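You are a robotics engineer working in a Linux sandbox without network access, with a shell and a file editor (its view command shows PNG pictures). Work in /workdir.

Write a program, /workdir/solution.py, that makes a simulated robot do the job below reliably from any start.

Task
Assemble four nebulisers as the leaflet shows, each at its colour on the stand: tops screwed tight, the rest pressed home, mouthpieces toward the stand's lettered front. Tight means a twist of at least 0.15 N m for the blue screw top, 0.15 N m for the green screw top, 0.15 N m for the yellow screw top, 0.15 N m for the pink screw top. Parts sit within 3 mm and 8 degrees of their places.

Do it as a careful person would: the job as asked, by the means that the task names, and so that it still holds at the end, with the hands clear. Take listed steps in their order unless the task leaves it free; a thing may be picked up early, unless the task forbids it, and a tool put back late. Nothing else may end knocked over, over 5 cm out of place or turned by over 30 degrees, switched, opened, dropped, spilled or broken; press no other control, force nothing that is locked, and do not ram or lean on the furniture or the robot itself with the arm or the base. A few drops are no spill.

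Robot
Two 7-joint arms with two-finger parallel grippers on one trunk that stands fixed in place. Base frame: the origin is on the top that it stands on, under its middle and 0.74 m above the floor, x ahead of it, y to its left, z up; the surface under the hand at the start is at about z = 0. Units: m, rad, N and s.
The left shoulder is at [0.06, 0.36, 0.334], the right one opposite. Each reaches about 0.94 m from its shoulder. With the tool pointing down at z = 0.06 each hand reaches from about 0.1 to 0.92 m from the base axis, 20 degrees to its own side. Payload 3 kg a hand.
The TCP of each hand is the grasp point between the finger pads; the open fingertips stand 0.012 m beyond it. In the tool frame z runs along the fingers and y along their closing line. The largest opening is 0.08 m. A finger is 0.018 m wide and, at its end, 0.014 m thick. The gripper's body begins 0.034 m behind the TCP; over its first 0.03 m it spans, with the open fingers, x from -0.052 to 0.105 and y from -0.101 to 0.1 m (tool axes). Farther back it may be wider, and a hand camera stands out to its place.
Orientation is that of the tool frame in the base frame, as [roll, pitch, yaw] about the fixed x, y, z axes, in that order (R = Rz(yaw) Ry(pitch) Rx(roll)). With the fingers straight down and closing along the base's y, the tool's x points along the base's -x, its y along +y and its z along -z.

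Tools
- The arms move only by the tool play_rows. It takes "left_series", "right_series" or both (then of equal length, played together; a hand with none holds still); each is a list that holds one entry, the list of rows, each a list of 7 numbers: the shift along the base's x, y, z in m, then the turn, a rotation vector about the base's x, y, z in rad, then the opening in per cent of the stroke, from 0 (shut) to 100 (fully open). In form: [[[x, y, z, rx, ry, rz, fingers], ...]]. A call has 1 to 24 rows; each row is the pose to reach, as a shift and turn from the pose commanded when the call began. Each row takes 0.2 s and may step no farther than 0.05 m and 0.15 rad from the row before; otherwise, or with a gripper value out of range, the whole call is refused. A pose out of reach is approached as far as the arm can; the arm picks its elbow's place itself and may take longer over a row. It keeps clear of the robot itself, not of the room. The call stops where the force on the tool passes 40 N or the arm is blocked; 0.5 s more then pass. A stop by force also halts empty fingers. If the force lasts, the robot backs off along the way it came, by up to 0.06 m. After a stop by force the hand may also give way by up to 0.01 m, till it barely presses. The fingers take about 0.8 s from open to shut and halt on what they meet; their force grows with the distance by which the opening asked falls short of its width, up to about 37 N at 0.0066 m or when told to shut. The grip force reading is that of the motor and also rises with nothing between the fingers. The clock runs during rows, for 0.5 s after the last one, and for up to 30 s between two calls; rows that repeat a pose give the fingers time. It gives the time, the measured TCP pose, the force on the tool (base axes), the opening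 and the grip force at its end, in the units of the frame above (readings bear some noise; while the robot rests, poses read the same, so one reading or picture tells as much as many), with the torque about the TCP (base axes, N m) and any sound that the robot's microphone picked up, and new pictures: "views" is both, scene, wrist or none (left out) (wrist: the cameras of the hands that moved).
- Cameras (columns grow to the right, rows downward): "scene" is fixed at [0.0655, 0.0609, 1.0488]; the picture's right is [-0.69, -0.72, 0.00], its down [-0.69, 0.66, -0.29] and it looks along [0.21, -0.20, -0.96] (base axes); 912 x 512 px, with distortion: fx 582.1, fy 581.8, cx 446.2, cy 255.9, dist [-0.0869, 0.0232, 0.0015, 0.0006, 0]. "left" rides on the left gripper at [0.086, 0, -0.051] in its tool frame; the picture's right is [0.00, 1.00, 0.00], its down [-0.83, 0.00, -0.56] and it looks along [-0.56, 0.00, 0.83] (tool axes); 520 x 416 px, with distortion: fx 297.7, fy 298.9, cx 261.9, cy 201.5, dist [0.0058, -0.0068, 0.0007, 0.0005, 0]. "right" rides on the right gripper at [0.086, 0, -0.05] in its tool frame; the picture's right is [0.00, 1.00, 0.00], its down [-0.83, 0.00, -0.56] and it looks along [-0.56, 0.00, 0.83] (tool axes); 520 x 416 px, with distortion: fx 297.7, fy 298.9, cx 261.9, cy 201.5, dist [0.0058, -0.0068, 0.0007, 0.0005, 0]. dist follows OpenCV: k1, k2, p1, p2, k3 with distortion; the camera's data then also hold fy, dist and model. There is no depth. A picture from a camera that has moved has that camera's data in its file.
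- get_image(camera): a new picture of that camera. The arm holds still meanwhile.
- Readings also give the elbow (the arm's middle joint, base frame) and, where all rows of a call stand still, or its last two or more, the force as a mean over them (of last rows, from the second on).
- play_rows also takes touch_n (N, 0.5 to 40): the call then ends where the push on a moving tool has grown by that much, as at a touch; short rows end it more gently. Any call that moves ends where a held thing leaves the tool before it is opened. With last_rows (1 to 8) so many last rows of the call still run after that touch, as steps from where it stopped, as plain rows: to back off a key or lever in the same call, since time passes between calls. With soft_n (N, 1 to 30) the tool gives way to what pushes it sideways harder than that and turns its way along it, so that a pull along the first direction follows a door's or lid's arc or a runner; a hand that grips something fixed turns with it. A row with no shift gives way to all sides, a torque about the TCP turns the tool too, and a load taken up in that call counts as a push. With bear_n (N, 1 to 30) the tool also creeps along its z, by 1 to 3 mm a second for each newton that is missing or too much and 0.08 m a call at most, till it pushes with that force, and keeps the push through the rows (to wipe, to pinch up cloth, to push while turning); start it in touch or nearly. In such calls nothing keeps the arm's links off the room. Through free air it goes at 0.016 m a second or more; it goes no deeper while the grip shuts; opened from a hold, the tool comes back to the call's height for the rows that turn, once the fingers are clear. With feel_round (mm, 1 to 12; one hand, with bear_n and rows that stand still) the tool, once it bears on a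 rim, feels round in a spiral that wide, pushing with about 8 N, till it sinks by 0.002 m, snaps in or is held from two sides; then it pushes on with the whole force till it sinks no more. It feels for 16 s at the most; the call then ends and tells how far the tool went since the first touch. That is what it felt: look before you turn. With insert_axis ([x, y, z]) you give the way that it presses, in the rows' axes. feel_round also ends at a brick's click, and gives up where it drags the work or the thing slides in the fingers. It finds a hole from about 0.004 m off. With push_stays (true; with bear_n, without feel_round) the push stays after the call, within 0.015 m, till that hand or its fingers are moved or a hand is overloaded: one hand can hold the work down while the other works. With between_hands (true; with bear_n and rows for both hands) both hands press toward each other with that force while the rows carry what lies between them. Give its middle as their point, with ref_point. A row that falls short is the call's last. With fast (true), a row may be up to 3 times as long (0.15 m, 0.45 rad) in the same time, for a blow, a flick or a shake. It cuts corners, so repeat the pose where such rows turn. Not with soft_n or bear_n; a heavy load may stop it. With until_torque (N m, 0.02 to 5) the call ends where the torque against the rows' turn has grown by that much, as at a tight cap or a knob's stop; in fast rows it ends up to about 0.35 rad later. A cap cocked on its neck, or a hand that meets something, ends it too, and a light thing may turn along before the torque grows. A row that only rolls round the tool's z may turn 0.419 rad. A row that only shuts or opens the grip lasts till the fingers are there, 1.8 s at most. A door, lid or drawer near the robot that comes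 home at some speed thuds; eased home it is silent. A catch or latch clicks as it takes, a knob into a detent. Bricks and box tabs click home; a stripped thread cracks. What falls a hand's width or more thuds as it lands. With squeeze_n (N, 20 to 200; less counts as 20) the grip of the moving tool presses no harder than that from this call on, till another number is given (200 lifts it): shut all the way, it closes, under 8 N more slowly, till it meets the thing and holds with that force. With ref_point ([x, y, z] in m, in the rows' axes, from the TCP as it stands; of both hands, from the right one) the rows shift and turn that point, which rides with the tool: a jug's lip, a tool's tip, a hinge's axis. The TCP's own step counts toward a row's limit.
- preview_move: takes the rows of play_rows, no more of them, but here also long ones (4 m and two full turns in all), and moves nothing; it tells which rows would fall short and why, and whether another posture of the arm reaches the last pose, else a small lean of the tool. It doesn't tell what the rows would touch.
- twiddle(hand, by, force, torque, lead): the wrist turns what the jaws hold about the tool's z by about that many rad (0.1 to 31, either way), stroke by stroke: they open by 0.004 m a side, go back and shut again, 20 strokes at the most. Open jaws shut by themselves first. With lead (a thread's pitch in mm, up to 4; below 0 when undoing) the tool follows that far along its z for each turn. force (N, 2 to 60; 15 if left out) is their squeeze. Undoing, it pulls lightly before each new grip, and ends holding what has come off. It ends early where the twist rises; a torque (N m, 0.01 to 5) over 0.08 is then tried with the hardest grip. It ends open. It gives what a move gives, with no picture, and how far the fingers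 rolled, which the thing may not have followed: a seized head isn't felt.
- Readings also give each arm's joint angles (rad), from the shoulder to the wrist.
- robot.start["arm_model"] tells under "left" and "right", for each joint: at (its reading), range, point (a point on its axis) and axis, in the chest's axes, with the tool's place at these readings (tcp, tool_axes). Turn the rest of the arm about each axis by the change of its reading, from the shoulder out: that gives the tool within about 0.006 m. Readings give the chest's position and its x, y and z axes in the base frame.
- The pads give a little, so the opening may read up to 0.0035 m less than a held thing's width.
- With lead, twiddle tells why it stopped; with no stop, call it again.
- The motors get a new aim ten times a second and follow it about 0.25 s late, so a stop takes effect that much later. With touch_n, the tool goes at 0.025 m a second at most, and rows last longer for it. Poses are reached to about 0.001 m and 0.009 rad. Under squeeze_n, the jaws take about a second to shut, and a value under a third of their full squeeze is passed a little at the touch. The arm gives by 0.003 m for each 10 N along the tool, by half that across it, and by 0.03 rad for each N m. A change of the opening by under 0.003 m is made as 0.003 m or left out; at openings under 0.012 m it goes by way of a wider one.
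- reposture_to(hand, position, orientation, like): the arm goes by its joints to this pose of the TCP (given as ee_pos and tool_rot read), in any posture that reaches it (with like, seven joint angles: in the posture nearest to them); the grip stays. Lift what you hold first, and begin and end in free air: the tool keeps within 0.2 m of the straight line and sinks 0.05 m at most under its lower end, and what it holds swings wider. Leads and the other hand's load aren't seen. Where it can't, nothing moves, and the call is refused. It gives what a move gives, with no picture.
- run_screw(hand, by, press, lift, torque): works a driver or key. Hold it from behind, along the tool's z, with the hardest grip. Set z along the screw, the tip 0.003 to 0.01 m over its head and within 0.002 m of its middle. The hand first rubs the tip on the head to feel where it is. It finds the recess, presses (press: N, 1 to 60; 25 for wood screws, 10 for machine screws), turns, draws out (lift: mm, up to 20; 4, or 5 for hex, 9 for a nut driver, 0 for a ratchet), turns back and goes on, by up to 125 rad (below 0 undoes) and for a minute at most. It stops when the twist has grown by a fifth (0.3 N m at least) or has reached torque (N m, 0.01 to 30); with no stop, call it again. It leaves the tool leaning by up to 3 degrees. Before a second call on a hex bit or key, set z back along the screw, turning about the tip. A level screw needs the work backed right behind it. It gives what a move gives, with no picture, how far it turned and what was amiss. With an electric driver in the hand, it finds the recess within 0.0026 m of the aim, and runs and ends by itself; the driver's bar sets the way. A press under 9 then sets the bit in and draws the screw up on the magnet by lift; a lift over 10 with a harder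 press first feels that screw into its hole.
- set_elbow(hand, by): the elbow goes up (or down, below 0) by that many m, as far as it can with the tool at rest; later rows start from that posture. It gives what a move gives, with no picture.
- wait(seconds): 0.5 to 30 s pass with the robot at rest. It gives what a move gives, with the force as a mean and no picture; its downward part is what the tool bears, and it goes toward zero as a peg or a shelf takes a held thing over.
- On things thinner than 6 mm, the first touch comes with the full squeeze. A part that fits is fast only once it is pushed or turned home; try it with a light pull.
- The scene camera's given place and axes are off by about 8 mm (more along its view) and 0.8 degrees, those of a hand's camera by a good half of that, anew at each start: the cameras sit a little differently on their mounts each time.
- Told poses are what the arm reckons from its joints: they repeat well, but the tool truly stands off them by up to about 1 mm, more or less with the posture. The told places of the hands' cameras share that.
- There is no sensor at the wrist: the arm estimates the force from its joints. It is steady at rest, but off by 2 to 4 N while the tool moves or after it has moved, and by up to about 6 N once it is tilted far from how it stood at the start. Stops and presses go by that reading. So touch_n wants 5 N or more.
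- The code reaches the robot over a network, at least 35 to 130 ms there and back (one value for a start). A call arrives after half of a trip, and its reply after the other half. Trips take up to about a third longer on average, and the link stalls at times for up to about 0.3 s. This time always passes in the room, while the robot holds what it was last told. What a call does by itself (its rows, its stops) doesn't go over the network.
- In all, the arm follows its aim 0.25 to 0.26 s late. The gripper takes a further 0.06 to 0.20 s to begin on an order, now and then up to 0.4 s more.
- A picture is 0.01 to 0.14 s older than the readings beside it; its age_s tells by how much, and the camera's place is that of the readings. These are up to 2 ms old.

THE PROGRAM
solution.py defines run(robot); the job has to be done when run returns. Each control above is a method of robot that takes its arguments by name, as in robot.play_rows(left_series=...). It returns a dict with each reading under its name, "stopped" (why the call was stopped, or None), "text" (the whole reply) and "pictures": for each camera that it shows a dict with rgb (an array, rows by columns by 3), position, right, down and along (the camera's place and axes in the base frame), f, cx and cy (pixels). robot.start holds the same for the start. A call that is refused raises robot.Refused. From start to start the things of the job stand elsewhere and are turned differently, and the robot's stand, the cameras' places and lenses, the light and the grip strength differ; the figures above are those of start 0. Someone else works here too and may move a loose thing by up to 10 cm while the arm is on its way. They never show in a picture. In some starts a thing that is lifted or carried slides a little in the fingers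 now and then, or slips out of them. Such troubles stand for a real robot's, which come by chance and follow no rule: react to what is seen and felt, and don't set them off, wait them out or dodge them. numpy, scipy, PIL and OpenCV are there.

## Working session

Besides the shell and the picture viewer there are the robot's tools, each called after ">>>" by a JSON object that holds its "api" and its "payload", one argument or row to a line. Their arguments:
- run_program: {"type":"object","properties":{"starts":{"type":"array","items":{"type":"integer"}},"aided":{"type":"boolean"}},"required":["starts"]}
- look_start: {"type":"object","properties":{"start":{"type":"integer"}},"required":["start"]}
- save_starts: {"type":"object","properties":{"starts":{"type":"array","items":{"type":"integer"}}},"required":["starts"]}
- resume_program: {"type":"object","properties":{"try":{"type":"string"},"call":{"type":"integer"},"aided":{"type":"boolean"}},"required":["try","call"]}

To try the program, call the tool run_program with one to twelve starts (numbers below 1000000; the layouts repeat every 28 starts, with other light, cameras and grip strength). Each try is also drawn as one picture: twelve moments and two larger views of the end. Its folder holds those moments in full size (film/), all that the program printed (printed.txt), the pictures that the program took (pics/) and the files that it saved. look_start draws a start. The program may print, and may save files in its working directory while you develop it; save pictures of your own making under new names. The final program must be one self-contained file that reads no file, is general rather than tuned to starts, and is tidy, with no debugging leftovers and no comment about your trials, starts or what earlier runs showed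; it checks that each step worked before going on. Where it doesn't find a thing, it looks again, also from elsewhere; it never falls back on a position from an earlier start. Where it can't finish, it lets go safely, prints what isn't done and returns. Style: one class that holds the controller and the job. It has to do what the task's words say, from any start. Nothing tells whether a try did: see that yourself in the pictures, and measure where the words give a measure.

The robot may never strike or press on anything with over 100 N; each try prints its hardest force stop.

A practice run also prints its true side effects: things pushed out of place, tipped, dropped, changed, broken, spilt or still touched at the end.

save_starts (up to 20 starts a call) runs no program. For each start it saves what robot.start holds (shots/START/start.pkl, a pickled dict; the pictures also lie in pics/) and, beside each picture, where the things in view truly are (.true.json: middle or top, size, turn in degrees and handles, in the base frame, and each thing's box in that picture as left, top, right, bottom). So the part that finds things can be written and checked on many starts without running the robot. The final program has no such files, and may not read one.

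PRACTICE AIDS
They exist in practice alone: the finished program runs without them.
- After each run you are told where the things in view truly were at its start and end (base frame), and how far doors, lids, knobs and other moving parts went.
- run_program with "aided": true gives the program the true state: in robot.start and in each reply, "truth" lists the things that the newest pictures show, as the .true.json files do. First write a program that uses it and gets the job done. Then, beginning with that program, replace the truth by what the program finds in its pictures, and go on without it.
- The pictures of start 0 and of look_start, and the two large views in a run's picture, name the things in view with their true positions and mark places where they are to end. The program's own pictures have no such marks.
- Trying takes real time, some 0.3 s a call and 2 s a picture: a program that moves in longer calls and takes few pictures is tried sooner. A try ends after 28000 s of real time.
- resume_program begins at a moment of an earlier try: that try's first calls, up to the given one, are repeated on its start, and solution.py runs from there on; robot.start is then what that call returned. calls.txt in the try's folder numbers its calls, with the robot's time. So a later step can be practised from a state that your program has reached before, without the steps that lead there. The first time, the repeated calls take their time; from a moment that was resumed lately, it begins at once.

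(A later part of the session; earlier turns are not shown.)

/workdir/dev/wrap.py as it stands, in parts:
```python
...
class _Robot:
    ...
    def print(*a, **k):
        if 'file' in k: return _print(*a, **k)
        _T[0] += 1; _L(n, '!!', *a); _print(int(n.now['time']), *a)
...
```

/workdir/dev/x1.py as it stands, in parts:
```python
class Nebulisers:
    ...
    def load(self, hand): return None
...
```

```bash
cd /workdir && grep -n -E '!!|stock|REFUSED|no route|FAILED' runs/030_start0/trace.txt | cut -c1-260 | head -50; echo; cat runs/030_start0/printed.txt | head -30
```

```text
1:  53       REFUSED reposture_to right [0.236, -0.233, 0.152] [-1.57, 0.32, 1.38, 2.88, -2.55, -0.46, -2.44] from [-0.89, -0.32, 1.46, 2.74, -2.47, -0.53, 1.6] it found no way there; nothing moved
2:  54       REFUSED reposture_to right [0.236, -0.233, 0.152] [-1.57, 0.32, 1.38, 2.88, -2.55, -0.46, -2.44] from [-1.13, 0.01, 1.33, 2.81, -2.52, -0.49, -0.41] it found no way there; nothing moved
3:  55       REFUSED reposture_to right [0.236, -0.233, 0.152] [-1.57, 0.32, 1.38, 2.88, -2.55, -0.46, -2.44] from [-1.32, 0.16, 1.32, 2.85, -2.52, -0.48, -1.44] it found no way there; nothing moved
4:  56       REFUSED reposture_to right [0.236, -0.233, 0.152] [-1.57, 0.32, 1.38, 2.88, -2.55, -0.46, -2.44] from [-1.44, 0.24, 1.34, 2.86, -2.54, -0.46, -1.94] it found no way there; nothing moved
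5:  61       REFUSED reposture_to right [0.236, -0.233, 0.152] [-1.57, 0.32, 1.38, 2.88, -2.55, -0.46, -2.44] from [-1.1, 0.38, 1.34, 2.49, -2.7, -0.56, -1.87] it found no way there; nothing moved
6:  66       REFUSED reposture_to right [0.236, -0.233, 0.152] [-1.57, 0.32, 1.38, 2.88, -2.55, -0.46, -2.44] from [-1.13, 0.37, 1.36, 2.49, -2.7, -0.56, -1.86] it found no way there; nothing moved
34: 231  393.4 !! blue cup: the arm was stopped on its way
43: 270  467.1 !! blue cup: the arm was stopped on its way
46: 273  470.6 !! blue cup: the arm was stopped on its way
49: 276  474.0 !! blue cup: the arm was stopped on its way
52: 279  477.5 !! blue cup: the arm was stopped on its way
63: 377  634.5 stock cpu 39 None stand [ 234.8 -190.7   20.6] tilt 0.0 yaw 159.5 sc 0.90/739 missing [] {'left': array([ 1. ,  2.8,  9.7, -0.3, -0. , -0.2,  0.4,  0.3, -0.2, -0. ]), 'right': array([-1.8, -2.3, 10.5,  0.2,  0.5, -0.4,  0.5, -0.8, -0.1, -0.1])} 
130: 500       REFUSED reposture_to right [0.3, -0.58, 0.2] [-0.46, -0.49, -0.33, 2.92, -0.24, 0.7, -1.0] from [-1.2, 0.15, 0.62, 2.78, 2.67, -0.45, -3.27] it found no way there; nothing moved
131: 500       REFUSED reposture_to right [0.32, -0.654, 0.167] [-0.83, -0.17, 0.15, 2.85, 1.22, 0.12, -2.13] from [-1.2, 0.15, 0.62, 2.78, 2.67, -0.45, -3.27] it found no way there; nothing moved
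132: 500       REFUSED reposture_to right [0.239, -0.631, 0.121] [-1.02, -0.01, 0.39, 2.81, 1.94, -0.16, -2.7] from [-1.2, 0.15, 0.62, 2.78, 2.67, -0.45, -3.27] it found no way there; nothing moved
133: 502       REFUSED reposture_to right [0.32, -0.654, 0.167] [-0.83, -0.17, 0.15, 2.85, 1.22, 0.12, -2.13] from [-1.1, 0.01, 0.45, 2.78, 2.07, -0.18, -2.85] it found no way there; nothing moved
134: 506       REFUSED reposture_to right [0.13, -0.151, 0.11] [-0.35, 0.43, 1.58, 2.78, 2.55, -0.42, -1.0] from [-0.62, -0.51, 1.36, 2.74, 0.74, 0.88, -0.34] it found no way there; nothing moved
135: 507       REFUSED reposture_to right [0.13, -0.151, 0.11] [-0.35, 0.43, 1.58, 2.78, 2.55, -0.42, -1.0] from [-0.44, -0.04, 1.42, 2.76, 1.64, 0.23, -0.67] it found no way there; nothing moved
154: 542       REFUSED reposture_to right [0.339, -0.228, 0.119] [-0.65, -0.61, 1.39, 2.92, 1.11, 0.68, -1.0] from [-1.64, 0.27, 1.26, 2.68, 2.52, -0.46, -0.86] it found no way there; nothing moved
155: 542       REFUSED reposture_to right [0.428, -0.392, 0.136] [-1.14, -0.17, 1.32, 2.8, 1.81, 0.11, -0.93] from [-1.64, 0.27, 1.26, 2.68, 2.52, -0.46, -0.86] it found no way there; nothing moved
170: 562  911.3 !! green cone: the arm was stopped on its way
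173: 565  915.3 !! green cone: the arm was stopped on its way
176: 568  918.8 !! green cone: the arm was stopped on its way
179: 571  922.2 !! green cone: the arm was stopped on its way
182: 574  925.7 !! green cone: the arm was stopped on its way
185: 577  929.1 !! green cone: the arm was stopped on its way
188: 580  932.6 !! green cone: the arm was stopped on its way
191: 583  936.0 !! green cone: the arm was stopped on its way
194: 586  939.5 !! green cone: the arm was stopped on its way
197: 589  942.9 !! green cone: the arm was stopped on its way
198: 590  944.5 !! not done: green cone, yellow cone, pink cone, blue top, green top, yellow top, pink top, blue valve, green valve, yellow valve, pink valve, blue mouthpiece, green mouthpiece, yellow mask, pink mask

393 blue cup: the arm was stopped on its way
467 blue cup: the arm was stopped on its way
470 blue cup: the arm was stopped on its way
474 blue cup: the arm was stopped on its way
477 blue cup: the arm was stopped on its way
911 green cone: the arm was stopped on its way
915 green cone: the arm was stopped on its way
918 green cone: the arm was stopped on its way
922 green cone: the arm was stopped on its way
925 green cone: the arm was stopped on its way
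929 green cone: the arm was stopped on its way
932 green cone: the arm was stopped on its way
936 green cone: the arm was stopped on its way
939 green cone: the arm was stopped on its way
942 green cone: the arm was stopped on its way
944 not done: green cone, yellow cone, pink cone, blue top, green top, yellow top, pink top, blue valve, green valve, yellow valve, pink valve, blue mouthpiece, green mouthpiece, yellow mask, pink mask
```

```bash
cd /workdir && grep -h 'stock cpu' runs/030_start*/trace.txt | cut -c1-620; echo; sed -n 60,135p runs/030_start0/trace.txt | cut -c1-250
```

```text
 377  634.5 stock cpu 39 None stand [ 234.8 -190.7   20.6] tilt 0.0 yaw 159.5 sc 0.90/739 missing [] {'left': array([ 1. ,  2.8,  9.7, -0.3, -0. , -0.2,  0.4,  0.3, -0.2, -0. ]), 'right': array([-1.8, -2.3, 10.5,  0.2,  0.5, -0.4,  0.5, -0.8, -0.1, -0.1])} pcup:0.92 bcup:0.83 ymas:0.82 ycup:0.74 gtop:0.74 gcup:0.71 ptop:0.71 pmas:0.71 ytop:0.69 btop:0.68 gval:0.67 yval:0.66 gmou:0.66 pval:0.62 bval:0.62 bmou:0.57 wcon:0.78 wcon:0.72 wcon:0.72 wcon:0.69
  88  139.8 stock cpu 33 None stand [283.8  52.5  22.1] tilt 0.0 yaw -89.1 sc 0.94/798 missing [] {'left': array([ 0.9, -3.6, -3. ,  0.1, -0.4,  0.2,  0.1, -0.1, -0.2, -0.1]), 'right': array([-4.5,  1.7,  3.4, -0. , -0.3, -0. ,  0.3, -0.5,  0.2, -0.1])} ycup:0.96 ymas:0.91 pcup:0.90 pmas:0.89 bcup:0.88 ytop:0.85 btop:0.85 pval:0.82 gcup:0.81 bmou:0.80 ptop:0.74 gval:0.74 gtop:0.71 yval:0.70 bval:0.66 gmou:0.76(87) wcon:0.85 wcon:0.80 wcon:0.79 wcon:0.73
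 444  723.6 stock cpu 61 None stand [282.9  52.9  20.9] tilt 0.0 yaw -88.9 sc 0.79/2862 missing [] {'left': array([ 0.9, -3.6, -3. ,  0.1, -0.4,  0.2,  0.1, -0.1, -0.2, -0.1]), 'right': array([-4.5,  1.7,  3.4, -0. , -0.3, -0. ,  0.3, -0.5,  0.2, -0.1])} pmas:0.98 btop:0.87 gval:0.85 pval:0.83 bmou:0.82 ptop:0.79 ytop:0.78 ymas:0.73 bval:0.69 yval:0.66 gtop:0.66 gmou:0.83(87) wcon:0.74 wcon:0.68
1028 1821.2 stock cpu 10 None stand [281.   53.2  21. ] tilt 0.0 yaw -89.1 sc 0.79/1920 missing [] {'left': array([ 0.9, -3.6, -3. ,  0.1, -0.4,  0.2,  0.1, -0.1, -0.2, -0.1]), 'right': array([-4.5,  1.7,  3.4, -0. , -0.3, -0. ,  0.3, -0.5,  0.2, -0.1])} pmas:0.93 ymas:0.80 gmou:0.54(88)
1076 1898.0 stock cpu 9 None stand [281.   53.4  20.9] tilt 0.0 yaw -89.1 sc 0.78/1912 missing [] {'left': array([ 0.9, -3.6, -3. ,  0.1, -0.4,  0.2,  0.1, -0.1, -0.2, -0.1]), 'right': array([-4.5,  1.7,  3.4, -0. , -0.3, -0. ,  0.3, -0.5,  0.2, -0.1])} pmas:0.94 ymas:0.82 gmou:0.55(88)
1124 1974.7 stock cpu 10 None stand [281.1  53.4  21. ] tilt 0.0 yaw -89.0 sc 0.77/1914 missing [] {'left': array([ 0.9, -3.6, -3. ,  0.1, -0.4,  0.2,  0.1, -0.1, -0.2, -0.1]), 'right': array([-4.5,  1.7,  3.4, -0. , -0.3, -0. ,  0.3, -0.5,  0.2, -0.1])} pmas:0.95 ymas:0.77 gmou:0.92(88)
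1286 2237.9 stock cpu 42 None stand [281.   53.1  20.1] tilt 0.0 yaw -89.0 sc 0.72/5512 missing [('mouthpiece', 'green')] {'left': array([ 0.9, -3.6, -3. ,  0.1, -0.4,  0.2,  0.1, -0.1, -0.2, -0.1]), 'right': array([-4.5,  1.7,  3.4, -0. , -0.3, -0. ,  0.3, -0.5,  0.2, -0.1])} pmas:0.94 ymas:0.92
1423 2443.5 stock cpu 40 None stand [281.1  53.1  20.1] tilt 0.0 yaw -89.0 sc 0.72/5815 missing [('mouthpiece', 'green')] {'left': array([ 0.9, -3.6, -3. ,  0.1, -0.4,  0.2,  0.1, -0.1, -0.2, -0.1]), 'right': array([-4.5,  1.7,  3.4, -0. , -0.3, -0. ,  0.3, -0.5,  0.2, -0.1])} pmas:0.95 ymas:0.91
1560 2645.8 stock cpu 37 None stand [281.1  53.1  20.1] tilt 0.0 yaw -89.0 sc 0.71/5790 missing [('mouthpiece', 'green')] {'left': array([ 0.9, -3.6, -3. ,  0.1, -0.4,  0.2,  0.1, -0.1, -0.2, -0.1]), 'right': array([-4.5,  1.7,  3.4, -0. , -0.3, -0. ,  0.3, -0.5,  0.2, -0.1])} pmas:0.96 ymas:0.90
  91  140.9 stock cpu 33 None stand [289.2 -43.8  21.9] tilt 0.0 yaw -90.2 sc 0.93/735 missing [] {'left': array([ 5. ,  6.4,  4.4,  0.1, -0.1,  0.6,  0.8, -0.7,  0.3, -0.2]), 'right': array([-2.1, -2.7, -3. ,  0.3,  0.1, -0.2, -0.6, -0.8, -1.5, -0.2])} yval:0.92 gcup:0.90 ycup:0.90 pcup:0.89 ymas:0.88 gtop:0.87 bcup:0.84 pmas:0.83 bval:0.82 gval:0.82 bmou:0.76 ptop:0.76 pval:0.76 btop:0.72 ytop:0.69 gmou:0.51(88) wcon:0.88 wcon:0.85 wcon:0.82 wcon:0.70
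 473  733.4 stock cpu 19 None stand [287.5 -44.   21.3] tilt 0.0 yaw -89.9 sc 0.79/1685 missing [] {'left': array([ 5. ,  6.4,  4.4,  0.1, -0.1,  0.6,  0.8, -0.7,  0.3, -0.2]), 'right': array([-2.1, -2.7, -3. ,  0.3,  0.1, -0.2, -0.6, -0.8, -1.5, -0.2])} yval:0.92 ymas:0.87 pmas:0.81 pval:0.80 gtop:0.78 ptop:0.78 gval:0.76 bmou:0.75 bval:0.73 ytop:0.69 gmou:0.83(89)
 863 1463.1 stock cpu 10 None stand [286.4 -44.7  21.2] tilt 0.0 yaw -90.2 sc 0.74/1841 missing [] {'left': array([ 5. ,  6.4,  4.4,  0.1, -0.1,  0.6,  0.8, -0.7,  0.3, -0.2]), 'right': array([-2.1, -2.7, -3. ,  0.3,  0.1, -0.2, -0.6, -0.8, -1.5, -0.2])} ymas:0.86 pmas:0.85 gmou:0.88(90)
 914 1538.8 stock cpu 10 None stand [286.3 -44.8  21.2] tilt 0.0 yaw -90.2 sc 0.72/1836 missing [] {'left': array([ 5. ,  6.4,  4.4,  0.1, -0.1,  0.6,  0.8, -0.7,  0.3, -0.2]), 'right': array([-2.1, -2.7, -3. ,  0.3,  0.1, -0.2, -0.6, -0.8, -1.5, -0.2])} ymas:0.92 pmas:0.88 gmou:0.86(90)
 964 1612.5 stock cpu 10 None stand [286.4 -44.7  21.5] tilt 0.0 yaw -90.3 sc 0.72/1846 missing [] {'left': array([ 5. ,  6.4,  4.4,  0.1, -0.1,  0.6,  0.8, -0.7,  0.3, -0.2]), 'right': array([-2.1, -2.7, -3. ,  0.3,  0.1, -0.2, -0.6, -0.8, -1.5, -0.2])} ymas:0.96 pmas:0.87 gmou:0.85(90)
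1014 1688.1 stock cpu 10 None stand [286.4 -44.6  21.2] tilt 0.0 yaw -90.2 sc 0.74/1847 missing [] {'left': array([ 5. ,  6.4,  4.4,  0.1, -0.1,  0.6,  0.8, -0.7,  0.3, -0.2]), 'right': array([-2.1, -2.7, -3. ,  0.3,  0.1, -0.2, -0.6, -0.8, -1.5, -0.2])} ymas:0.96 pmas:0.83 gmou:0.88(91)
1065 1759.5 stock cpu 10 None stand [286.5 -44.7  21.2] tilt 0.0 yaw -90.3 sc 0.74/1837 missing [] {'left': array([ 5. ,  6.4,  4.4,  0.1, -0.1,  0.6,  0.8, -0.7,  0.3, -0.2]), 'right': array([-2.1, -2.7, -3. ,  0.3,  0.1, -0.2, -0.6, -0.8, -1.5, -0.2])} ymas:0.87 pmas:0.85 gmou:0.87(89)
1115 1832.8 stock cpu 11 None stand [286.5 -44.7  21.4] tilt 0.0 yaw -90.2 sc 0.72/1837 missing [] {'left': array([ 5. ,  6.4,  4.4,  0.1, -0.1,  0.6,  0.8, -0.7,  0.3, -0.2]), 'right': array([-2.1, -2.7, -3. ,  0.3,  0.1, -0.2, -0.6, -0.8, -1.5, -0.2])} ymas:0.86 pmas:0.84 gmou:0.86(90)
  80  106.4 stock cpu 16 None stand [286.7 -12.3  22.1] tilt 0.0 yaw -166.8 sc 0.97/734 missing [] {'left': array([ 0.4, -1.5,  2.1, -0.3,  0.2,  0. , -0.4, -0.2, -1.3, -0.2]), 'right': array([ 3.2, -3.1,  7.8,  0.4, -0.3, -0.2, -0.1, -0.4, -1. , -0.3])} ycup:0.95 pcup:0.94 ymas:0.94 pmas:0.93 bcup:0.90 gcup:0.89 ytop:0.85 pval:0.83 btop:0.82 gtop:0.81 ptop:0.79 yval:0.78 gval:0.77 bval:0.74 bmou:0.74 gmou:0.71 wcon:0.81 wcon:0.78 wcon:0.78 wcon:0.76
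 198  269.1 stock cpu 12 None stand [287.1 -12.8  21.2] tilt 0.0 yaw -167.0 sc 0.88/1166 missing [] {'left': array([ 0.4, -1.5,  2.1, -0.3,  0.2,  0. , -0.4, -0.2, -1.3, -0.2]), 'right': array([ 3.2, -3.1,  7.8,  0.4, -0.3, -0.2, -0.1, -0.4, -1. , -0.3])} pcup:0.95 ycup:0.92 pmas:0.91 ymas:0.86 ytop:0.84 yval:0.84 gtop:0.83 btop:0.82 ptop:0.81 pval:0.79 gval:0.78 bval:0.73 gmou:0.72 bmou:0.69 wcon:0.83 wcon:0.78 wcon:0.76 wcon:0.71
 312  419.3 stock cpu 14 None stand [286.8 -12.6  21.2] tilt 0.0 yaw -167.0 sc 0.88/1312 missing [] {'left': array([ 0.4, -1.5,  2.1, -0.3,  0.2,  0. , -0.4, -0.2, -1.3, -0.2]), 'right': array([ 3.2, -3.1,  7.8,  0.4, -0.3, -0.2, -0.1, -0.4, -1. , -0.3])} ymas:0.94 pcup:0.93 pmas:0.92 ytop:0.87 yval:0.85 btop:0.82 pval:0.79 ptop:0.79 gtop:0.78 gval:0.78 bmou:0.76 gmou:0.73 bval:0.73 wcon:0.81 wcon:0.79 wcon:0.75 wcon:0.73
 973 1565.2 stock cpu 5 None stand [286.4 -13.7  21.4] tilt 0.0 yaw -167.1 sc 0.77/1744 missing [] {'left': array([ 0.4, -1.5,  2.1, -0.3,  0.2,  0. , -0.4, -0.2, -1.3, -0.2]), 'right': array([ 3.2, -3.1,  7.8,  0.4, -0.3, -0.2, -0.1, -0.4, -1. , -0.3])} pmas:0.95 ymas:0.93 gmou:0.74
 113  162.6 stock cpu 44 None stand [239.2  -8.1  22.2] tilt 0.0 yaw 166.7 sc 0.96/771 missing [] {'left': array([-1.2,  0.8,  7.4,  0.2, -0. ,  0. ,  0.1,  0.5, -1.4, -0.4]), 'right': array([-3.5,  4.2, -6. ,  0.2,  0.6, -0.3,  0. , -0.3, -0.4, -0.3])} ymas:0.95 yval:0.88 ptop:0.86 pcup:0.84 gmou:0.80 ytop:0.75 gtop:0.74 pval:0.74 gcup:0.72 pmas:0.70 bval:0.70 ycup:0.69 bcup:0.65 gval:0.59(168) bmou:0.56 btop:0.51 wcon:0.86 wcon:0.78 wcon:0.56(91) wcon:0.51
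 271  413.4 stock cpu 26 None stand [239.2  -8.   21.1] tilt 0.0 yaw 166.6 sc 0.91/1324 missing [] {'left': array([-1.2,  0.8,  7.4,  0.2, -0. ,  0. ,  0.1,  0.5, -1.4, -0.4]), 'right': array([-3.5,  4.2, -6. ,  0.2,  0.6, -0.3,  0. , -0.3, -0.4, -0.3])} pmas:0.91 yval:0.86 ymas:0.85 pcup:0.82 pval:0.79 ytop:0.79 ptop:0.78 bval:0.77 gtop:0.76 gmou:0.74 gval:0.72 bmou:0.70 btop:0.67 wcon:0.77 wcon:0.77 wcon:0.74 wcon:0.67
 494  720.9 stock cpu 10 None stand [239.1  -8.4  21.6] tilt 0.0 yaw 166.8 sc 0.82/1539 missing [] {'left': array([-1.2,  0.8,  7.4,  0.2, -0. ,  0. ,  0.1,  0.5, -1.4, -0.4]), 'right': array([-3.5,  4.2, -6. ,  0.2,  0.6, -0.3,  0. , -0.3, -0.4, -0.3])} ymas:0.89 pmas:0.87 yval:0.87 ptop:0.85 pval:0.81 gtop:0.79 ytop:0.78 bmou:0.78 gmou:0.77 bval:0.75 gval:0.70 btop:0.69
  80  108.0 stock cpu 17 None stand [277.4 -50.5  21.9] tilt 0.0 yaw -90.1 sc 0.94/572 missing [] {'left': array([-2.4, -2.8, -0.2, -0.3,  0.1, -0. , -0.5, -0.8, -1.2, -0.1]), 'right': array([ 0.9, -3.9, -5. ,  0.2,  0.3, -0.2,  0.3, -0.6, -0.3, -0.1])} pcup:0.93 ymas:0.90 ycup:0.89 bcup:0.87 pmas:0.86 gcup:0.83 ptop:0.80 btop:0.80 gval:0.80 ytop:0.76 bmou:0.75 pval:0.75 gtop:0.74 yval:0.73 bval:0.72 gmou:0.70 wcon:0.78 wcon:0.77 wcon:0.76 wcon:0.71
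 235  331.1 stock cpu 14 None stand [277.  -49.9  21.3] tilt 0.0 yaw -90.2 sc 0.66/1117 missing [] {'left': array([-2.4, -2.8, -0.2, -0.3,  0.1, -0. , -0.5, -0.8, -1.2, -0.1]), 'right': array([ 0.9, -3.9, -5. ,  0.2,  0.3, -0.2,  0.3, -0.6, -0.3, -0.1])} pmas:0.92 ymas:0.92 pcup:0.89 gval:0.85 btop:0.83 ptop:0.81 pval:0.79 ytop:0.78 gtop:0.78 gmou:0.77 bmou:0.77 bval:0.70 yval:0.69 wcon:0.87 wcon:0.83 wcon:0.75 wcon:0.74
 418  595.5 stock cpu 10 None stand [277.3 -51.1  21.5] tilt 0.0 yaw -90.1 sc 0.75/1590 missing [] {'left': array([-2.4, -2.8, -0.2, -0.3,  0.1, -0. , -0.5, -0.8, -1.2, -0.1]), 'right': array([ 0.9, -3.9, -5. ,  0.2,  0.3, -0.2,  0.3, -0.6, -0.3, -0.1])} ymas:0.96 pmas:0.92 ptop:0.87 gval:0.86 gtop:0.85 pval:0.84 btop:0.84 gmou:0.82 ytop:0.78 bmou:0.75 yval:0.74 bval:0.72 wcon:0.74
 454  648.5 stock cpu 10 None stand [276.8 -50.8  21.8] tilt 0.0 yaw -90.2 sc 0.72/1330 missing [] {'left': array([-2.4, -2.8, -0.2, -0.3,  0.1, -0. , -0.5, -0.8, -1.2, -0.1]), 'right': array([ 0.9, -3.9, -5. ,  0.2,  0.3, -0.2,  0.3, -0.6, -0.3, -0.1])} ymas:0.89 pmas:0.88 btop:0.85 gval:0.84 gtop:0.82 ytop:0.81 ptop:0.77 pval:0.76 bmou:0.74 yval:0.71 gmou:0.70 bval:0.69 wcon:0.75
 498  711.6 stock cpu 10 None stand [277.1 -51.1  21.4] tilt 0.0 yaw -90.2 sc 0.71/1582 missing [] {'left': array([-2.4, -2.8, -0.2, -0.3,  0.1, -0. , -0.5, -0.8, -1.2, -0.1]), 'right': array([ 0.9, -3.9, -5. ,  0.2,  0.3, -0.2,  0.3, -0.6, -0.3, -0.1])} ymas:0.96 pmas:0.92 gtop:0.86 ptop:0.86 gval:0.85 pval:0.84 btop:0.82 gmou:0.82 bmou:0.77 ytop:0.76 bval:0.75 yval:0.72 wcon:0.78
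 534  767.5 stock cpu 10 None stand [276.9 -50.9  22.1] tilt 0.0 yaw -90.2 sc 0.74/1331 missing [] {'left': array([-2.4, -2.8, -0.2, -0.3,  0.1, -0. , -0.5, -0.8, -1.2, -0.1]), 'right': array([ 0.9, -3.9, -5. ,  0.2,  0.3, -0.2,  0.3, -0.6, -0.3, -0.1])} ymas:0.93 pmas:0.88 ytop:0.86 btop:0.83 gval:0.82 gtop:0.81 ptop:0.78 pval:0.78 bmou:0.76 yval:0.71 gmou:0.70 bval:0.70 wcon:0.83
 578  830.5 stock cpu 11 None stand [277.3 -50.9  21.6] tilt 0.0 yaw -90.1 sc 0.74/1584 missing [] {'left': array([-2.4, -2.8, -0.2, -0.3,  0.1, -0. , -0.5, -0.8, -1.2, -0.1]), 'right': array([ 0.9, -3.9, -5. ,  0.2,  0.3, -0.2,  0.3, -0.6, -0.3, -0.1])} ymas:0.96 pmas:0.94 ptop:0.87 gmou:0.87 pval:0.86 gtop:0.86 gval:0.83 btop:0.83 ytop:0.78 bmou:0.76 yval:0.74 bval:0.73 wcon:0.81
 614  886.8 stock cpu 10 None stand [276.7 -50.9  22. ] tilt 0.0 yaw -90.2 sc 0.71/1318 missing [] {'left': array([-2.4, -2.8, -0.2, -0.3,  0.1, -0. , -0.5, -0.8, -1.2, -0.1]), 'right': array([ 0.9, -3.9, -5. ,  0.2,  0.3, -0.2,  0.3, -0.6, -0.3, -0.1])} pmas:0.91 ymas:0.87 btop:0.85 gtop:0.84 ytop:0.81 pval:0.81 gval:0.80 ptop:0.79 yval:0.75 bmou:0.73 bval:0.69 gmou:0.67 wcon:0.76

 377  634.5   doubts [[ 257.    50.3   22.5]
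 [ 429.8 -375.2   22.5]
 [ 253.   111.    28.7]] ['pink valve [257.   50.3   3. ] tilt 0.0 yaw 0.0 sc 0.62/391', 'blue valve [ 429.8 -375.2    3. ] tilt 0.0 yaw -0.0 sc 0.62/482', 'blue mouthpiece [260.4 110.5   3. ] tilt 0.0 yaw -93.8 sc 0.57/568']
 377  634.5 stock cpu 39 None stand [ 234.8 -190.7   20.6] tilt 0.0 yaw 159.5 sc 0.90/739 missing [] {'left': array([ 1. ,  2.8,  9.7, -0.3, -0. , -0.2,  0.4,  0.3, -0.2, -0. ]), 'right': array([-1.8, -2.3, 10.5,  0.2,  0.5, -0.4,  0.5, -0.8, -0.1, -
 377  634.5 == cup blue
 377  634.5   way way left lean 0.00 cost 0.4+1.5 take [339.3 165.6  33. ] put [ 340.2 -230.1   51.6] 
 385  658.8   refit off 0.9 blue cup [339.2 165.1   2.3] tilt 0.0 yaw -0.0 sc 0.71/120 truth-est [-0.2  0.9  2.6] z [0.004, 0.045] yaw -93.0 tilt 0
 387  660.0   refit off 0.2 blue cup [339.2 165.    2.1] tilt 0.0 yaw -0.0 sc 0.65/120 truth-est [-0.2  1.   2.8] z [0.004, 0.045] yaw -93.0 tilt 0
 393  668.0   grip True blue cup [ 0.2 -0.2 29.6] tilt 179.7 yaw 75.0 sc 0.83/496 w 0.0352
 397  673.4   in_hand px 3.3 sc 0.92/105 mid [ 0.2 -0.1  9.5] -> [ 0.5 -0.2  9.9] tilt 0.2 -> 0.1 truth (array([ 0.8, -0.3,  8. ]), 0)
 397  673.4   sight_stand True None stand [ 237.1 -191.3   21.6] tilt 0.0 yaw 159.2 sc 0.98/245
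 399  674.6   in_hand px 3.7 sc 0.92/104 mid [ 0.2 -0.1  9.5] -> [ 0.9 -0.1  9.6] tilt 0.4 -> 1.0 truth (array([ 0.2, -0.6,  7.6]), 0)
 399  674.6   sight_stand True None stand [ 237.5 -191.3   21.6] tilt 0.0 yaw 159.1 sc 0.98/228
 399  674.6   sight_stand True None stand [ 237.3 -191.3   21.6] tilt 0.0 yaw 159.2 sc 0.99/473
 400  677.9    > play_rows l ['touch_n'] [ 342.  -232.    51.6] F [-1.8, 0.0, 1.1] w 0.0352 q7 -1.22 {'stopped': 'stopped in row 12 (left hand): the force on the tool changed by as much as was asked; the commanded pose now l', 'stops so far': '5, the
 400  677.9   insert True proud 0.4
 401  679.9   resists False 
 401  679.9 TEST before False [-0.8, 0.2, -0.6]
 402  681.5    > play_rows l ['touch_n'] [ 342.1 -231.8   51.4] F [-1.7, 1.3, -0.3] w 0.0352 q7 -1.22 {'stopped': 'stopped in row 4 (left hand): the force on the tool changed by as much as was asked; the commanded pose now li', 'stops so far': '5, th
 403  684.6    > play_rows l ['bear_n', 'soft_n'] [ 341.6 -231.8   50.1] F [-1.9, 3.0, 28.6] w 0.0352 q7 -1.22 {'heard': 'snap', 'stops so far': '5, the hardest at 208 N'}
 403  684.6   press True proud -1.1
 404  685.7 TEST wait [-1.7, 2.9, 28.6] [ 341.6 -231.8   50.1]
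 405  687.7   resists False 
 405  687.7 TEST after False [-0.4, -0.3, 22.3] [ 341.6 -231.8   50. ]
 409  693.7 == cup blue
 410  693.7   sight_stand True None stand [ 237.3 -190.6   21.6] tilt 0.0 yaw 159.4 sc 0.98/256
 410  693.7   judge blue cup [ 343.  -229.8   21. ] tilt 1.1 yaw 159.4 sc 0.96/120 off [ 0.4  0.5 -0.6] truth-est [-0.7  0.   1.9] z [0.022, 0.063] yaw -128.0 tilt 0
 410  693.7 == cup green
 410  693.7   way way right lean 0.20 cost 2.3+1.6 take [ 355.4 -434.5   33. ] put [ 272.4 -203.8   52.6] 
 421  711.0   refit off 1.2 green cup [ 355.2 -435.1    2. ] tilt 0.0 yaw 0.0 sc 0.83/120 truth-est [-0.2  0.1  2.9] z [0.004, 0.045] yaw -90.0 tilt 0
 423  712.2   refit off 0.0 green cup [ 355.2 -435.1    1.9] tilt 0.0 yaw 0.0 sc 0.81/120 truth-est [-0.2  0.1  2.9] z [0.004, 0.045] yaw -90.0 tilt 0
 425  716.9   grip True green cup [-6.1 -0.  29.8] tilt 168.7 yaw 104.7 sc 0.71/520 w 0.0348
 429  722.5   in_hand px 3.8 sc 0.92/74 mid [-2.1 -0.  10. ] -> [-2.1  0.1 10.7] tilt 0.2 -> 0.3 truth (array([-1.8, -0.9,  7.8]), 0)
 429  722.5   sight_stand True None stand [ 234.8 -190.6   21.5] tilt 0.0 yaw 159.9 sc 0.97/217
 431  723.9   in_hand px 4.8 sc 0.88/73 mid [-2.1 -0.  10. ] -> [-2.2  0.2 10.9] tilt 0.3 -> 0.2 truth (array([-1. , -0.5,  7.4]), 0)
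 431  723.9   sight_stand True None stand [ 234.6 -190.5   21.4] tilt 0.0 yaw 159.9 sc 0.96/162
 431  723.9   sight_stand True None stand [ 234.7 -190.6   21.5] tilt 0.0 yaw 159.9 sc 0.98/377
 436  731.0    > play_rows r ['touch_n'] [ 270.4 -203.4   51.9] F [-0.2, -2.6, 2.6] w 0.0348 q7 -0.57 {'stopped': 'stopped in row 12 (right hand): the force on the tool changed by as much as was asked; the commanded pose now ', 'stops so far': '5, th
 436  731.0   insert True proud 0.0
 437  734.2    > play_rows r ['bear_n', 'soft_n'] [ 270.5 -203.4   50.4] F [-4.5, -3.4, 32.3] w 0.0348 q7 -0.57 {'heard': 'snap', 'stops so far': '5, the hardest at 208 N'}
 437  734.2   press True proud -1.5
 440  738.8 == cup green
 441  738.8   sight_stand True None stand [ 234.7 -190.8   21.5] tilt 0.0 yaw 159.7 sc 0.97/259
 441  738.8   judge green cup [ 270.1 -203.5   20.5] tilt 0.7 yaw 159.7 sc 0.95/110 off [ 0.2  0.2 -1. ] truth-est [ 0.6 -0.6  2.3] z [0.022, 0.063] yaw 9.0 tilt 0
 441  738.8 == cup yellow
 441  738.8   way way left lean 0.00 cost 0.5+0.8 take [410.3 101.6  33. ] put [ 199.6 -177.8   52.5] 
 453  755.5   refit off 1.8 yellow cup [410.4 100.4   1.7] tilt 0.0 yaw -0.0 sc 0.84/120 truth-est [-0.4  0.6  3.2] z [0.004, 0.045] yaw -93.0 tilt 0
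 455  756.8   refit off 0.2 yellow cup [410.4 100.3   1.6] tilt 0.0 yaw -0.0 sc 0.82/120 truth-est [-0.4  0.7  3.3] z [0.004, 0.045] yaw -93.0 tilt 0
 458  762.4   grip True yellow cup [ 0.3  0.  29.9] tilt 179.9 yaw 75.0 sc 0.74/502 w 0.0352
 462  768.3   in_hand px 2.2 sc 0.89/93 mid [0.3 0.  9.8] -> [ 1.1 -0.3  9.4] tilt 0.0 -> 0.4 truth (array([1.6, 0.5, 6.7]), 0)
 462  768.3   sight_stand True None stand [ 235.1 -190.9   21. ] tilt 0.0 yaw 159.2 sc 0.92/268
 464  769.7   in_hand px 1.4 sc 0.94/97 mid [0.3 0.  9.8] -> [ 1.1 -0.   9.4] tilt 0.1 -> 0.3 truth (array([1.6, 0.3, 7.4]), 0)
 464  769.7   sight_stand True None stand [ 234.8 -191.6   21.7] tilt 0.0 yaw 159.2 sc 0.85/119
 464  769.7   sight_stand True None stand [ 235.  -191.    21.1] tilt 0.0 yaw 159.2 sc 0.93/386
 465  772.8    > play_rows l ['touch_n'] [ 199.9 -176.6   50.7] F [-0.9, 1.7, 0.2] w 0.0352 q7 -2.95 {'stopped': 'stopped in row 12 (left hand): the force on the tool changed by as much as was asked; the commanded pose now l', 'stops so far': '5, the
 465  772.8   insert True proud -0.4
 466  776.0    > play_rows l ['bear_n', 'soft_n'] [ 199.7 -176.3   49.3] F [-1.5, 3.7, 28.2] w 0.0352 q7 -2.94 {'heard': 'snap', 'stops so far': '5, the hardest at 208 N'}
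 466  776.0   press True proud -1.8
 470  782.0 == cup yellow
 471  782.0   sight_stand True None stand [ 235.2 -191.1   21.3] tilt 0.0 yaw 159.2 sc 0.91/202
 471  782.0   judge yellow cup [ 200.2 -177.8   20.8] tilt 0.5 yaw 159.2 sc 0.96/112 off [ 0.1  0.  -0.4] truth-est [-1.2  0.6  2. ] z [0.022, 0.063] yaw 111.0 tilt 0
 471  782.0 == cup pink
 471  782.0   way way right lean 0.20 cost 4.8+2.6 take [ 179.5 -504.6   33. ] put [ 130.  -151.2   52.3] 
 483  805.0   refit off 5.5 pink cup [ 180.5 -504.8   -2.4] tilt 0.0 yaw 0.0 sc 0.96/120
 483  805.0   grip False  w 0.0477
 483  805.0 == cup pink
 483  805.0   way way right lean 0.20 cost 4.0+2.6 take [ 180.5 -504.8   27.6] put [ 130.  -151.2   52.3] 
 491  813.6   refit off 0.2 pink cup [ 180.5 -505.    -2.5] tilt 0.0 yaw 0.0 sc 0.96/120
 493  814.8   refit off 0.5 pink cup [ 180.4 -504.9   -2.1] tilt 0.0 yaw 0.0 sc 0.93/120
 499  823.5   grip True pink cup [-6.2  0.  30. ] tilt 168.5 yaw 180.0 sc 0.92/207 w 0.0352
 500       REFUSED reposture_to right [0.3, -0.58, 0.2] [-0.46, -0.49, -0.33, 2.92, -0.24, 0.7, -1.0] from [-1.2, 0.15, 0.62, 2.78, 2.67, -0.45, -3.27] it found no way there; nothing moved
 500       REFUSED reposture_to right [0.32, -0.654, 0.167] [-0.83, -0.17, 0.15, 2.85, 1.22, 0.12, -2.13] from [-1.2, 0.15, 0.62, 2.78, 2.67, -0.45, -3.27] it found no way there; nothing moved
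 500       REFUSED reposture_to right [0.239, -0.631, 0.121] [-1.02, -0.01, 0.39, 2.81, 1.94, -0.16, -2.7] from [-1.2, 0.15, 0.62, 2.78, 2.67, -0.45, -3.27] it found no way there; nothing moved
 502       REFUSED reposture_to right [0.32, -0.654, 0.167] [-0.83, -0.17, 0.15, 2.85, 1.22, 0.12, -2.13] from [-1.1, 0.01, 0.45, 2.78, 2.07, -0.18, -2.85] it found no way there; nothing moved
 506       REFUSED reposture_to right [0.13, -0.151, 0.11] [-0.35, 0.43, 1.58, 2.78, 2.55, -0.42, -1.0] from [-0.62, -0.51, 1.36, 2.74, 0.74, 0.88, -0.34] it found no way there; nothing moved
 507       REFUSED reposture_to right [0.13, -0.151, 0.11] [-0.35, 0.43, 1.58, 2.78, 2.55, -0.42, -1.0] from [-0.44, -0.04, 1.42, 2.76, 1.64, 0.23, -0.67] it found no way there; nothing moved
```

View /workdir/start0/pics/000_scene.png

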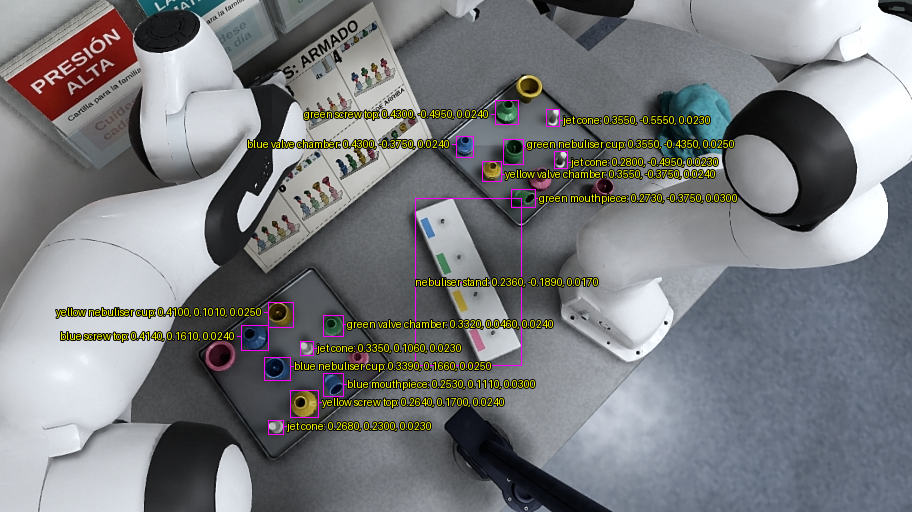

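```bash
cd /workdir && python - <<'E'
import json,glob,collections,numpy as np
names=collections.Counter()
for s in range(28):
    T={}
    for f in glob.glob(f'shots/{s}/pics/*.true.json'):
        d=json.load(open(f)); d=d if isinstance(d,list) else d.get('things',d)
        for q in d:
            T[(q['name'],tuple(np.round(q['centre'],2)))]=q; names[q['name']]+=1
    P=np.array([q['centre'] for (n,_),q in T.items() if any(k in n for k in('cup','cone','top','valve','mouth','mask')) and 'pyj' not in n])
    oth=[(n[:10],np.round(q['centre'],2).tolist(),q['yaw']) for (n,_),q in T.items() if not any(k in n for k in('cup','cone','screw top','valve','mouth','mask'))]
    import pickle
    st=pickle.load(open(f'shots/{s}/start.pkl','rb'))
    print(s,'x %.2f..%.2f y %.2f..%.2f'%(P[:,0].min(),P[:,0].max(),P[:,1].min(),P[:,1].max()),'L',np.round(st['left_ee_pos'],2).tolist(),'R',np.round(st['right_ee_pos'],2).tolist(),oth[:3])
print(names)
E
```

```text
0 x 0.25..0.43 y -0.56..0.23 L [0.56, -0.02, 0.27] R [0.47, -0.45, 0.34] [('nebuliser ', [0.24, -0.19, 0.02], 159.0)]
1 x 0.19..0.43 y -0.35..0.46 L [0.49, 0.46, 0.26] R [0.58, -0.04, 0.26] [('nebuliser ', [0.28, 0.06, 0.02], -88.0)]
2 x 0.25..0.43 y -0.35..0.42 L [0.48, 0.4, 0.33] R [0.54, -0.03, 0.27] [('nebuliser ', [0.23, 0.1, 0.02], 7.0)]
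3 x 0.26..0.43 y -0.46..0.33 L [0.53, 0.2, 0.26] R [0.51, -0.24, 0.26] [('nebuliser ', [0.28, -0.1, 0.02], 3.0)]
4 x 0.24..0.43 y -0.35..0.42 L [0.46, 0.33, 0.32] R [0.56, -0.05, 0.33] [('nebuliser ', [0.26, 0.05, 0.02], 28.0)]
5 x 0.22..0.43 y -0.49..0.36 L [0.56, 0.24, 0.29] R [0.53, -0.19, 0.29] [('nebuliser ', [0.28, -0.05, 0.02], -96.0)]
6 x 0.19..0.43 y -0.46..0.37 L [0.56, 0.21, 0.29] R [0.48, -0.18, 0.26] [('nebuliser ', [0.28, -0.05, 0.02], 22.0)]
7 x 0.11..0.43 y -0.46..0.37 L [0.5, 0.26, 0.29] R [0.58, -0.27, 0.34] [('nebuliser ', [0.28, -0.05, 0.02], -90.0)]
8 x 0.25..0.43 y -0.35..0.46 L [0.5, 0.35, 0.33] R [0.52, -0.07, 0.32] [('nebuliser ', [0.27, 0.05, 0.02], -94.0)]
9 x 0.25..0.43 y -0.35..0.41 L [0.54, 0.44, 0.28] R [0.61, -0.04, 0.32] [('nebuliser ', [0.28, 0.04, 0.02], 172.0)]
10 x 0.18..0.43 y -0.35..0.45 L [0.43, 0.38, 0.33] R [0.48, -0.07, 0.3] [('nebuliser ', [0.28, 0.05, 0.02], -89.0)]
11 x 0.18..0.42 y -0.43..0.39 L [0.6, 0.35, 0.34] R [0.58, -0.14, 0.31] [('nebuliser ', [0.28, 0.05, 0.02], -163.0)]
12 x 0.22..0.43 y -0.35..0.45 L [0.49, 0.38, 0.31] R [0.54, -0.14, 0.3] [('nebuliser ', [0.26, -0.02, 0.02], -178.0)]
13 x 0.25..0.43 y -0.46..0.36 L [0.61, 0.33, 0.27] R [0.46, -0.14, 0.25] [('nebuliser ', [0.29, -0.04, 0.02], -90.0)]
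14 x 0.21..0.43 y -0.46..0.36 L [0.53, 0.25, 0.31] R [0.58, -0.21, 0.34] [('nebuliser ', [0.28, -0.05, 0.02], -102.0)]
15 x 0.25..0.43 y -0.46..0.33 L [0.58, 0.31, 0.26] R [0.54, -0.15, 0.27] [('nebuliser ', [0.29, 0.02, 0.02], 0.0)]
16 x 0.25..0.42 y -0.42..0.41 L [0.51, 0.44, 0.29] R [0.48, -0.06, 0.25] [('nebuliser ', [0.23, 0.07, 0.02], 18.0)]
17 x 0.26..0.43 y -0.46..0.37 L [0.51, 0.23, 0.25] R [0.53, -0.17, 0.3] [('nebuliser ', [0.24, -0.05, 0.02], 137.0)]
18 x 0.26..0.43 y -0.46..0.35 L [0.53, 0.19, 0.3] R [0.45, -0.18, 0.26] [('nebuliser ', [0.27, -0.0, 0.02], 176.0)]
19 x 0.26..0.43 y -0.37..0.46 L [0.52, 0.42, 0.28] R [0.54, -0.1, 0.33] [('nebuliser ', [0.28, 0.06, 0.02], -89.0)]
20 x 0.17..0.43 y -0.35..0.34 L [0.46, 0.32, 0.29] R [0.57, -0.36, 0.24] [('nebuliser ', [0.29, -0.01, 0.02], -167.0)]
21 x 0.19..0.43 y -0.37..0.45 L [0.5, 0.45, 0.29] R [0.58, -0.09, 0.32] [('nebuliser ', [0.29, 0.04, 0.02], -110.0)]
22 x 0.26..0.43 y -0.35..0.46 L [0.47, 0.41, 0.32] R [0.61, -0.1, 0.29] [('nebuliser ', [0.29, 0.07, 0.02], 29.0)]
23 x 0.25..0.43 y -0.36..0.41 L [0.55, 0.41, 0.32] R [0.54, -0.13, 0.28] [('nebuliser ', [0.28, 0.05, 0.02], 162.0)]
24 x 0.24..0.43 y -0.41..0.39 L [0.58, 0.31, 0.33] R [0.55, -0.09, 0.29] [('nebuliser ', [0.26, 0.02, 0.02], -28.0)]
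25 x 0.20..0.38 y -0.46..0.38 L [0.52, 0.22, 0.27] R [0.48, -0.18, 0.25] [('nebuliser ', [0.24, -0.0, 0.02], 167.0)]
26 x 0.24..0.43 y -0.41..0.39 L [0.59, 0.31, 0.26] R [0.63, -0.13, 0.34] [('nebuliser ', [0.23, 0.04, 0.02], 159.0)]
27 x 0.25..0.42 y -0.32..0.45 L [0.48, 0.47, 0.29] R [0.58, -0.07, 0.31] [('nebuliser ', [0.27, 0.06, 0.02], 50.0)]
Counter({'jet cone': 324, 'nebuliser stand': 84, 'blue nebuliser cup': 84, 'blue screw top': 84, 'blue valve chamber': 84, 'green nebuliser cup': 84, 'green screw top': 84, 'green valve chamber': 84, 'green mouthpiece': 84, 'yellow nebuliser cup': 84, 'yellow valve chamber': 84, 'blue mouthpiece': 81, 'yellow screw top': 81, 'yellow infant mask': 12, 'pink nebuliser cup': 3, 'pink screw top': 3})
```

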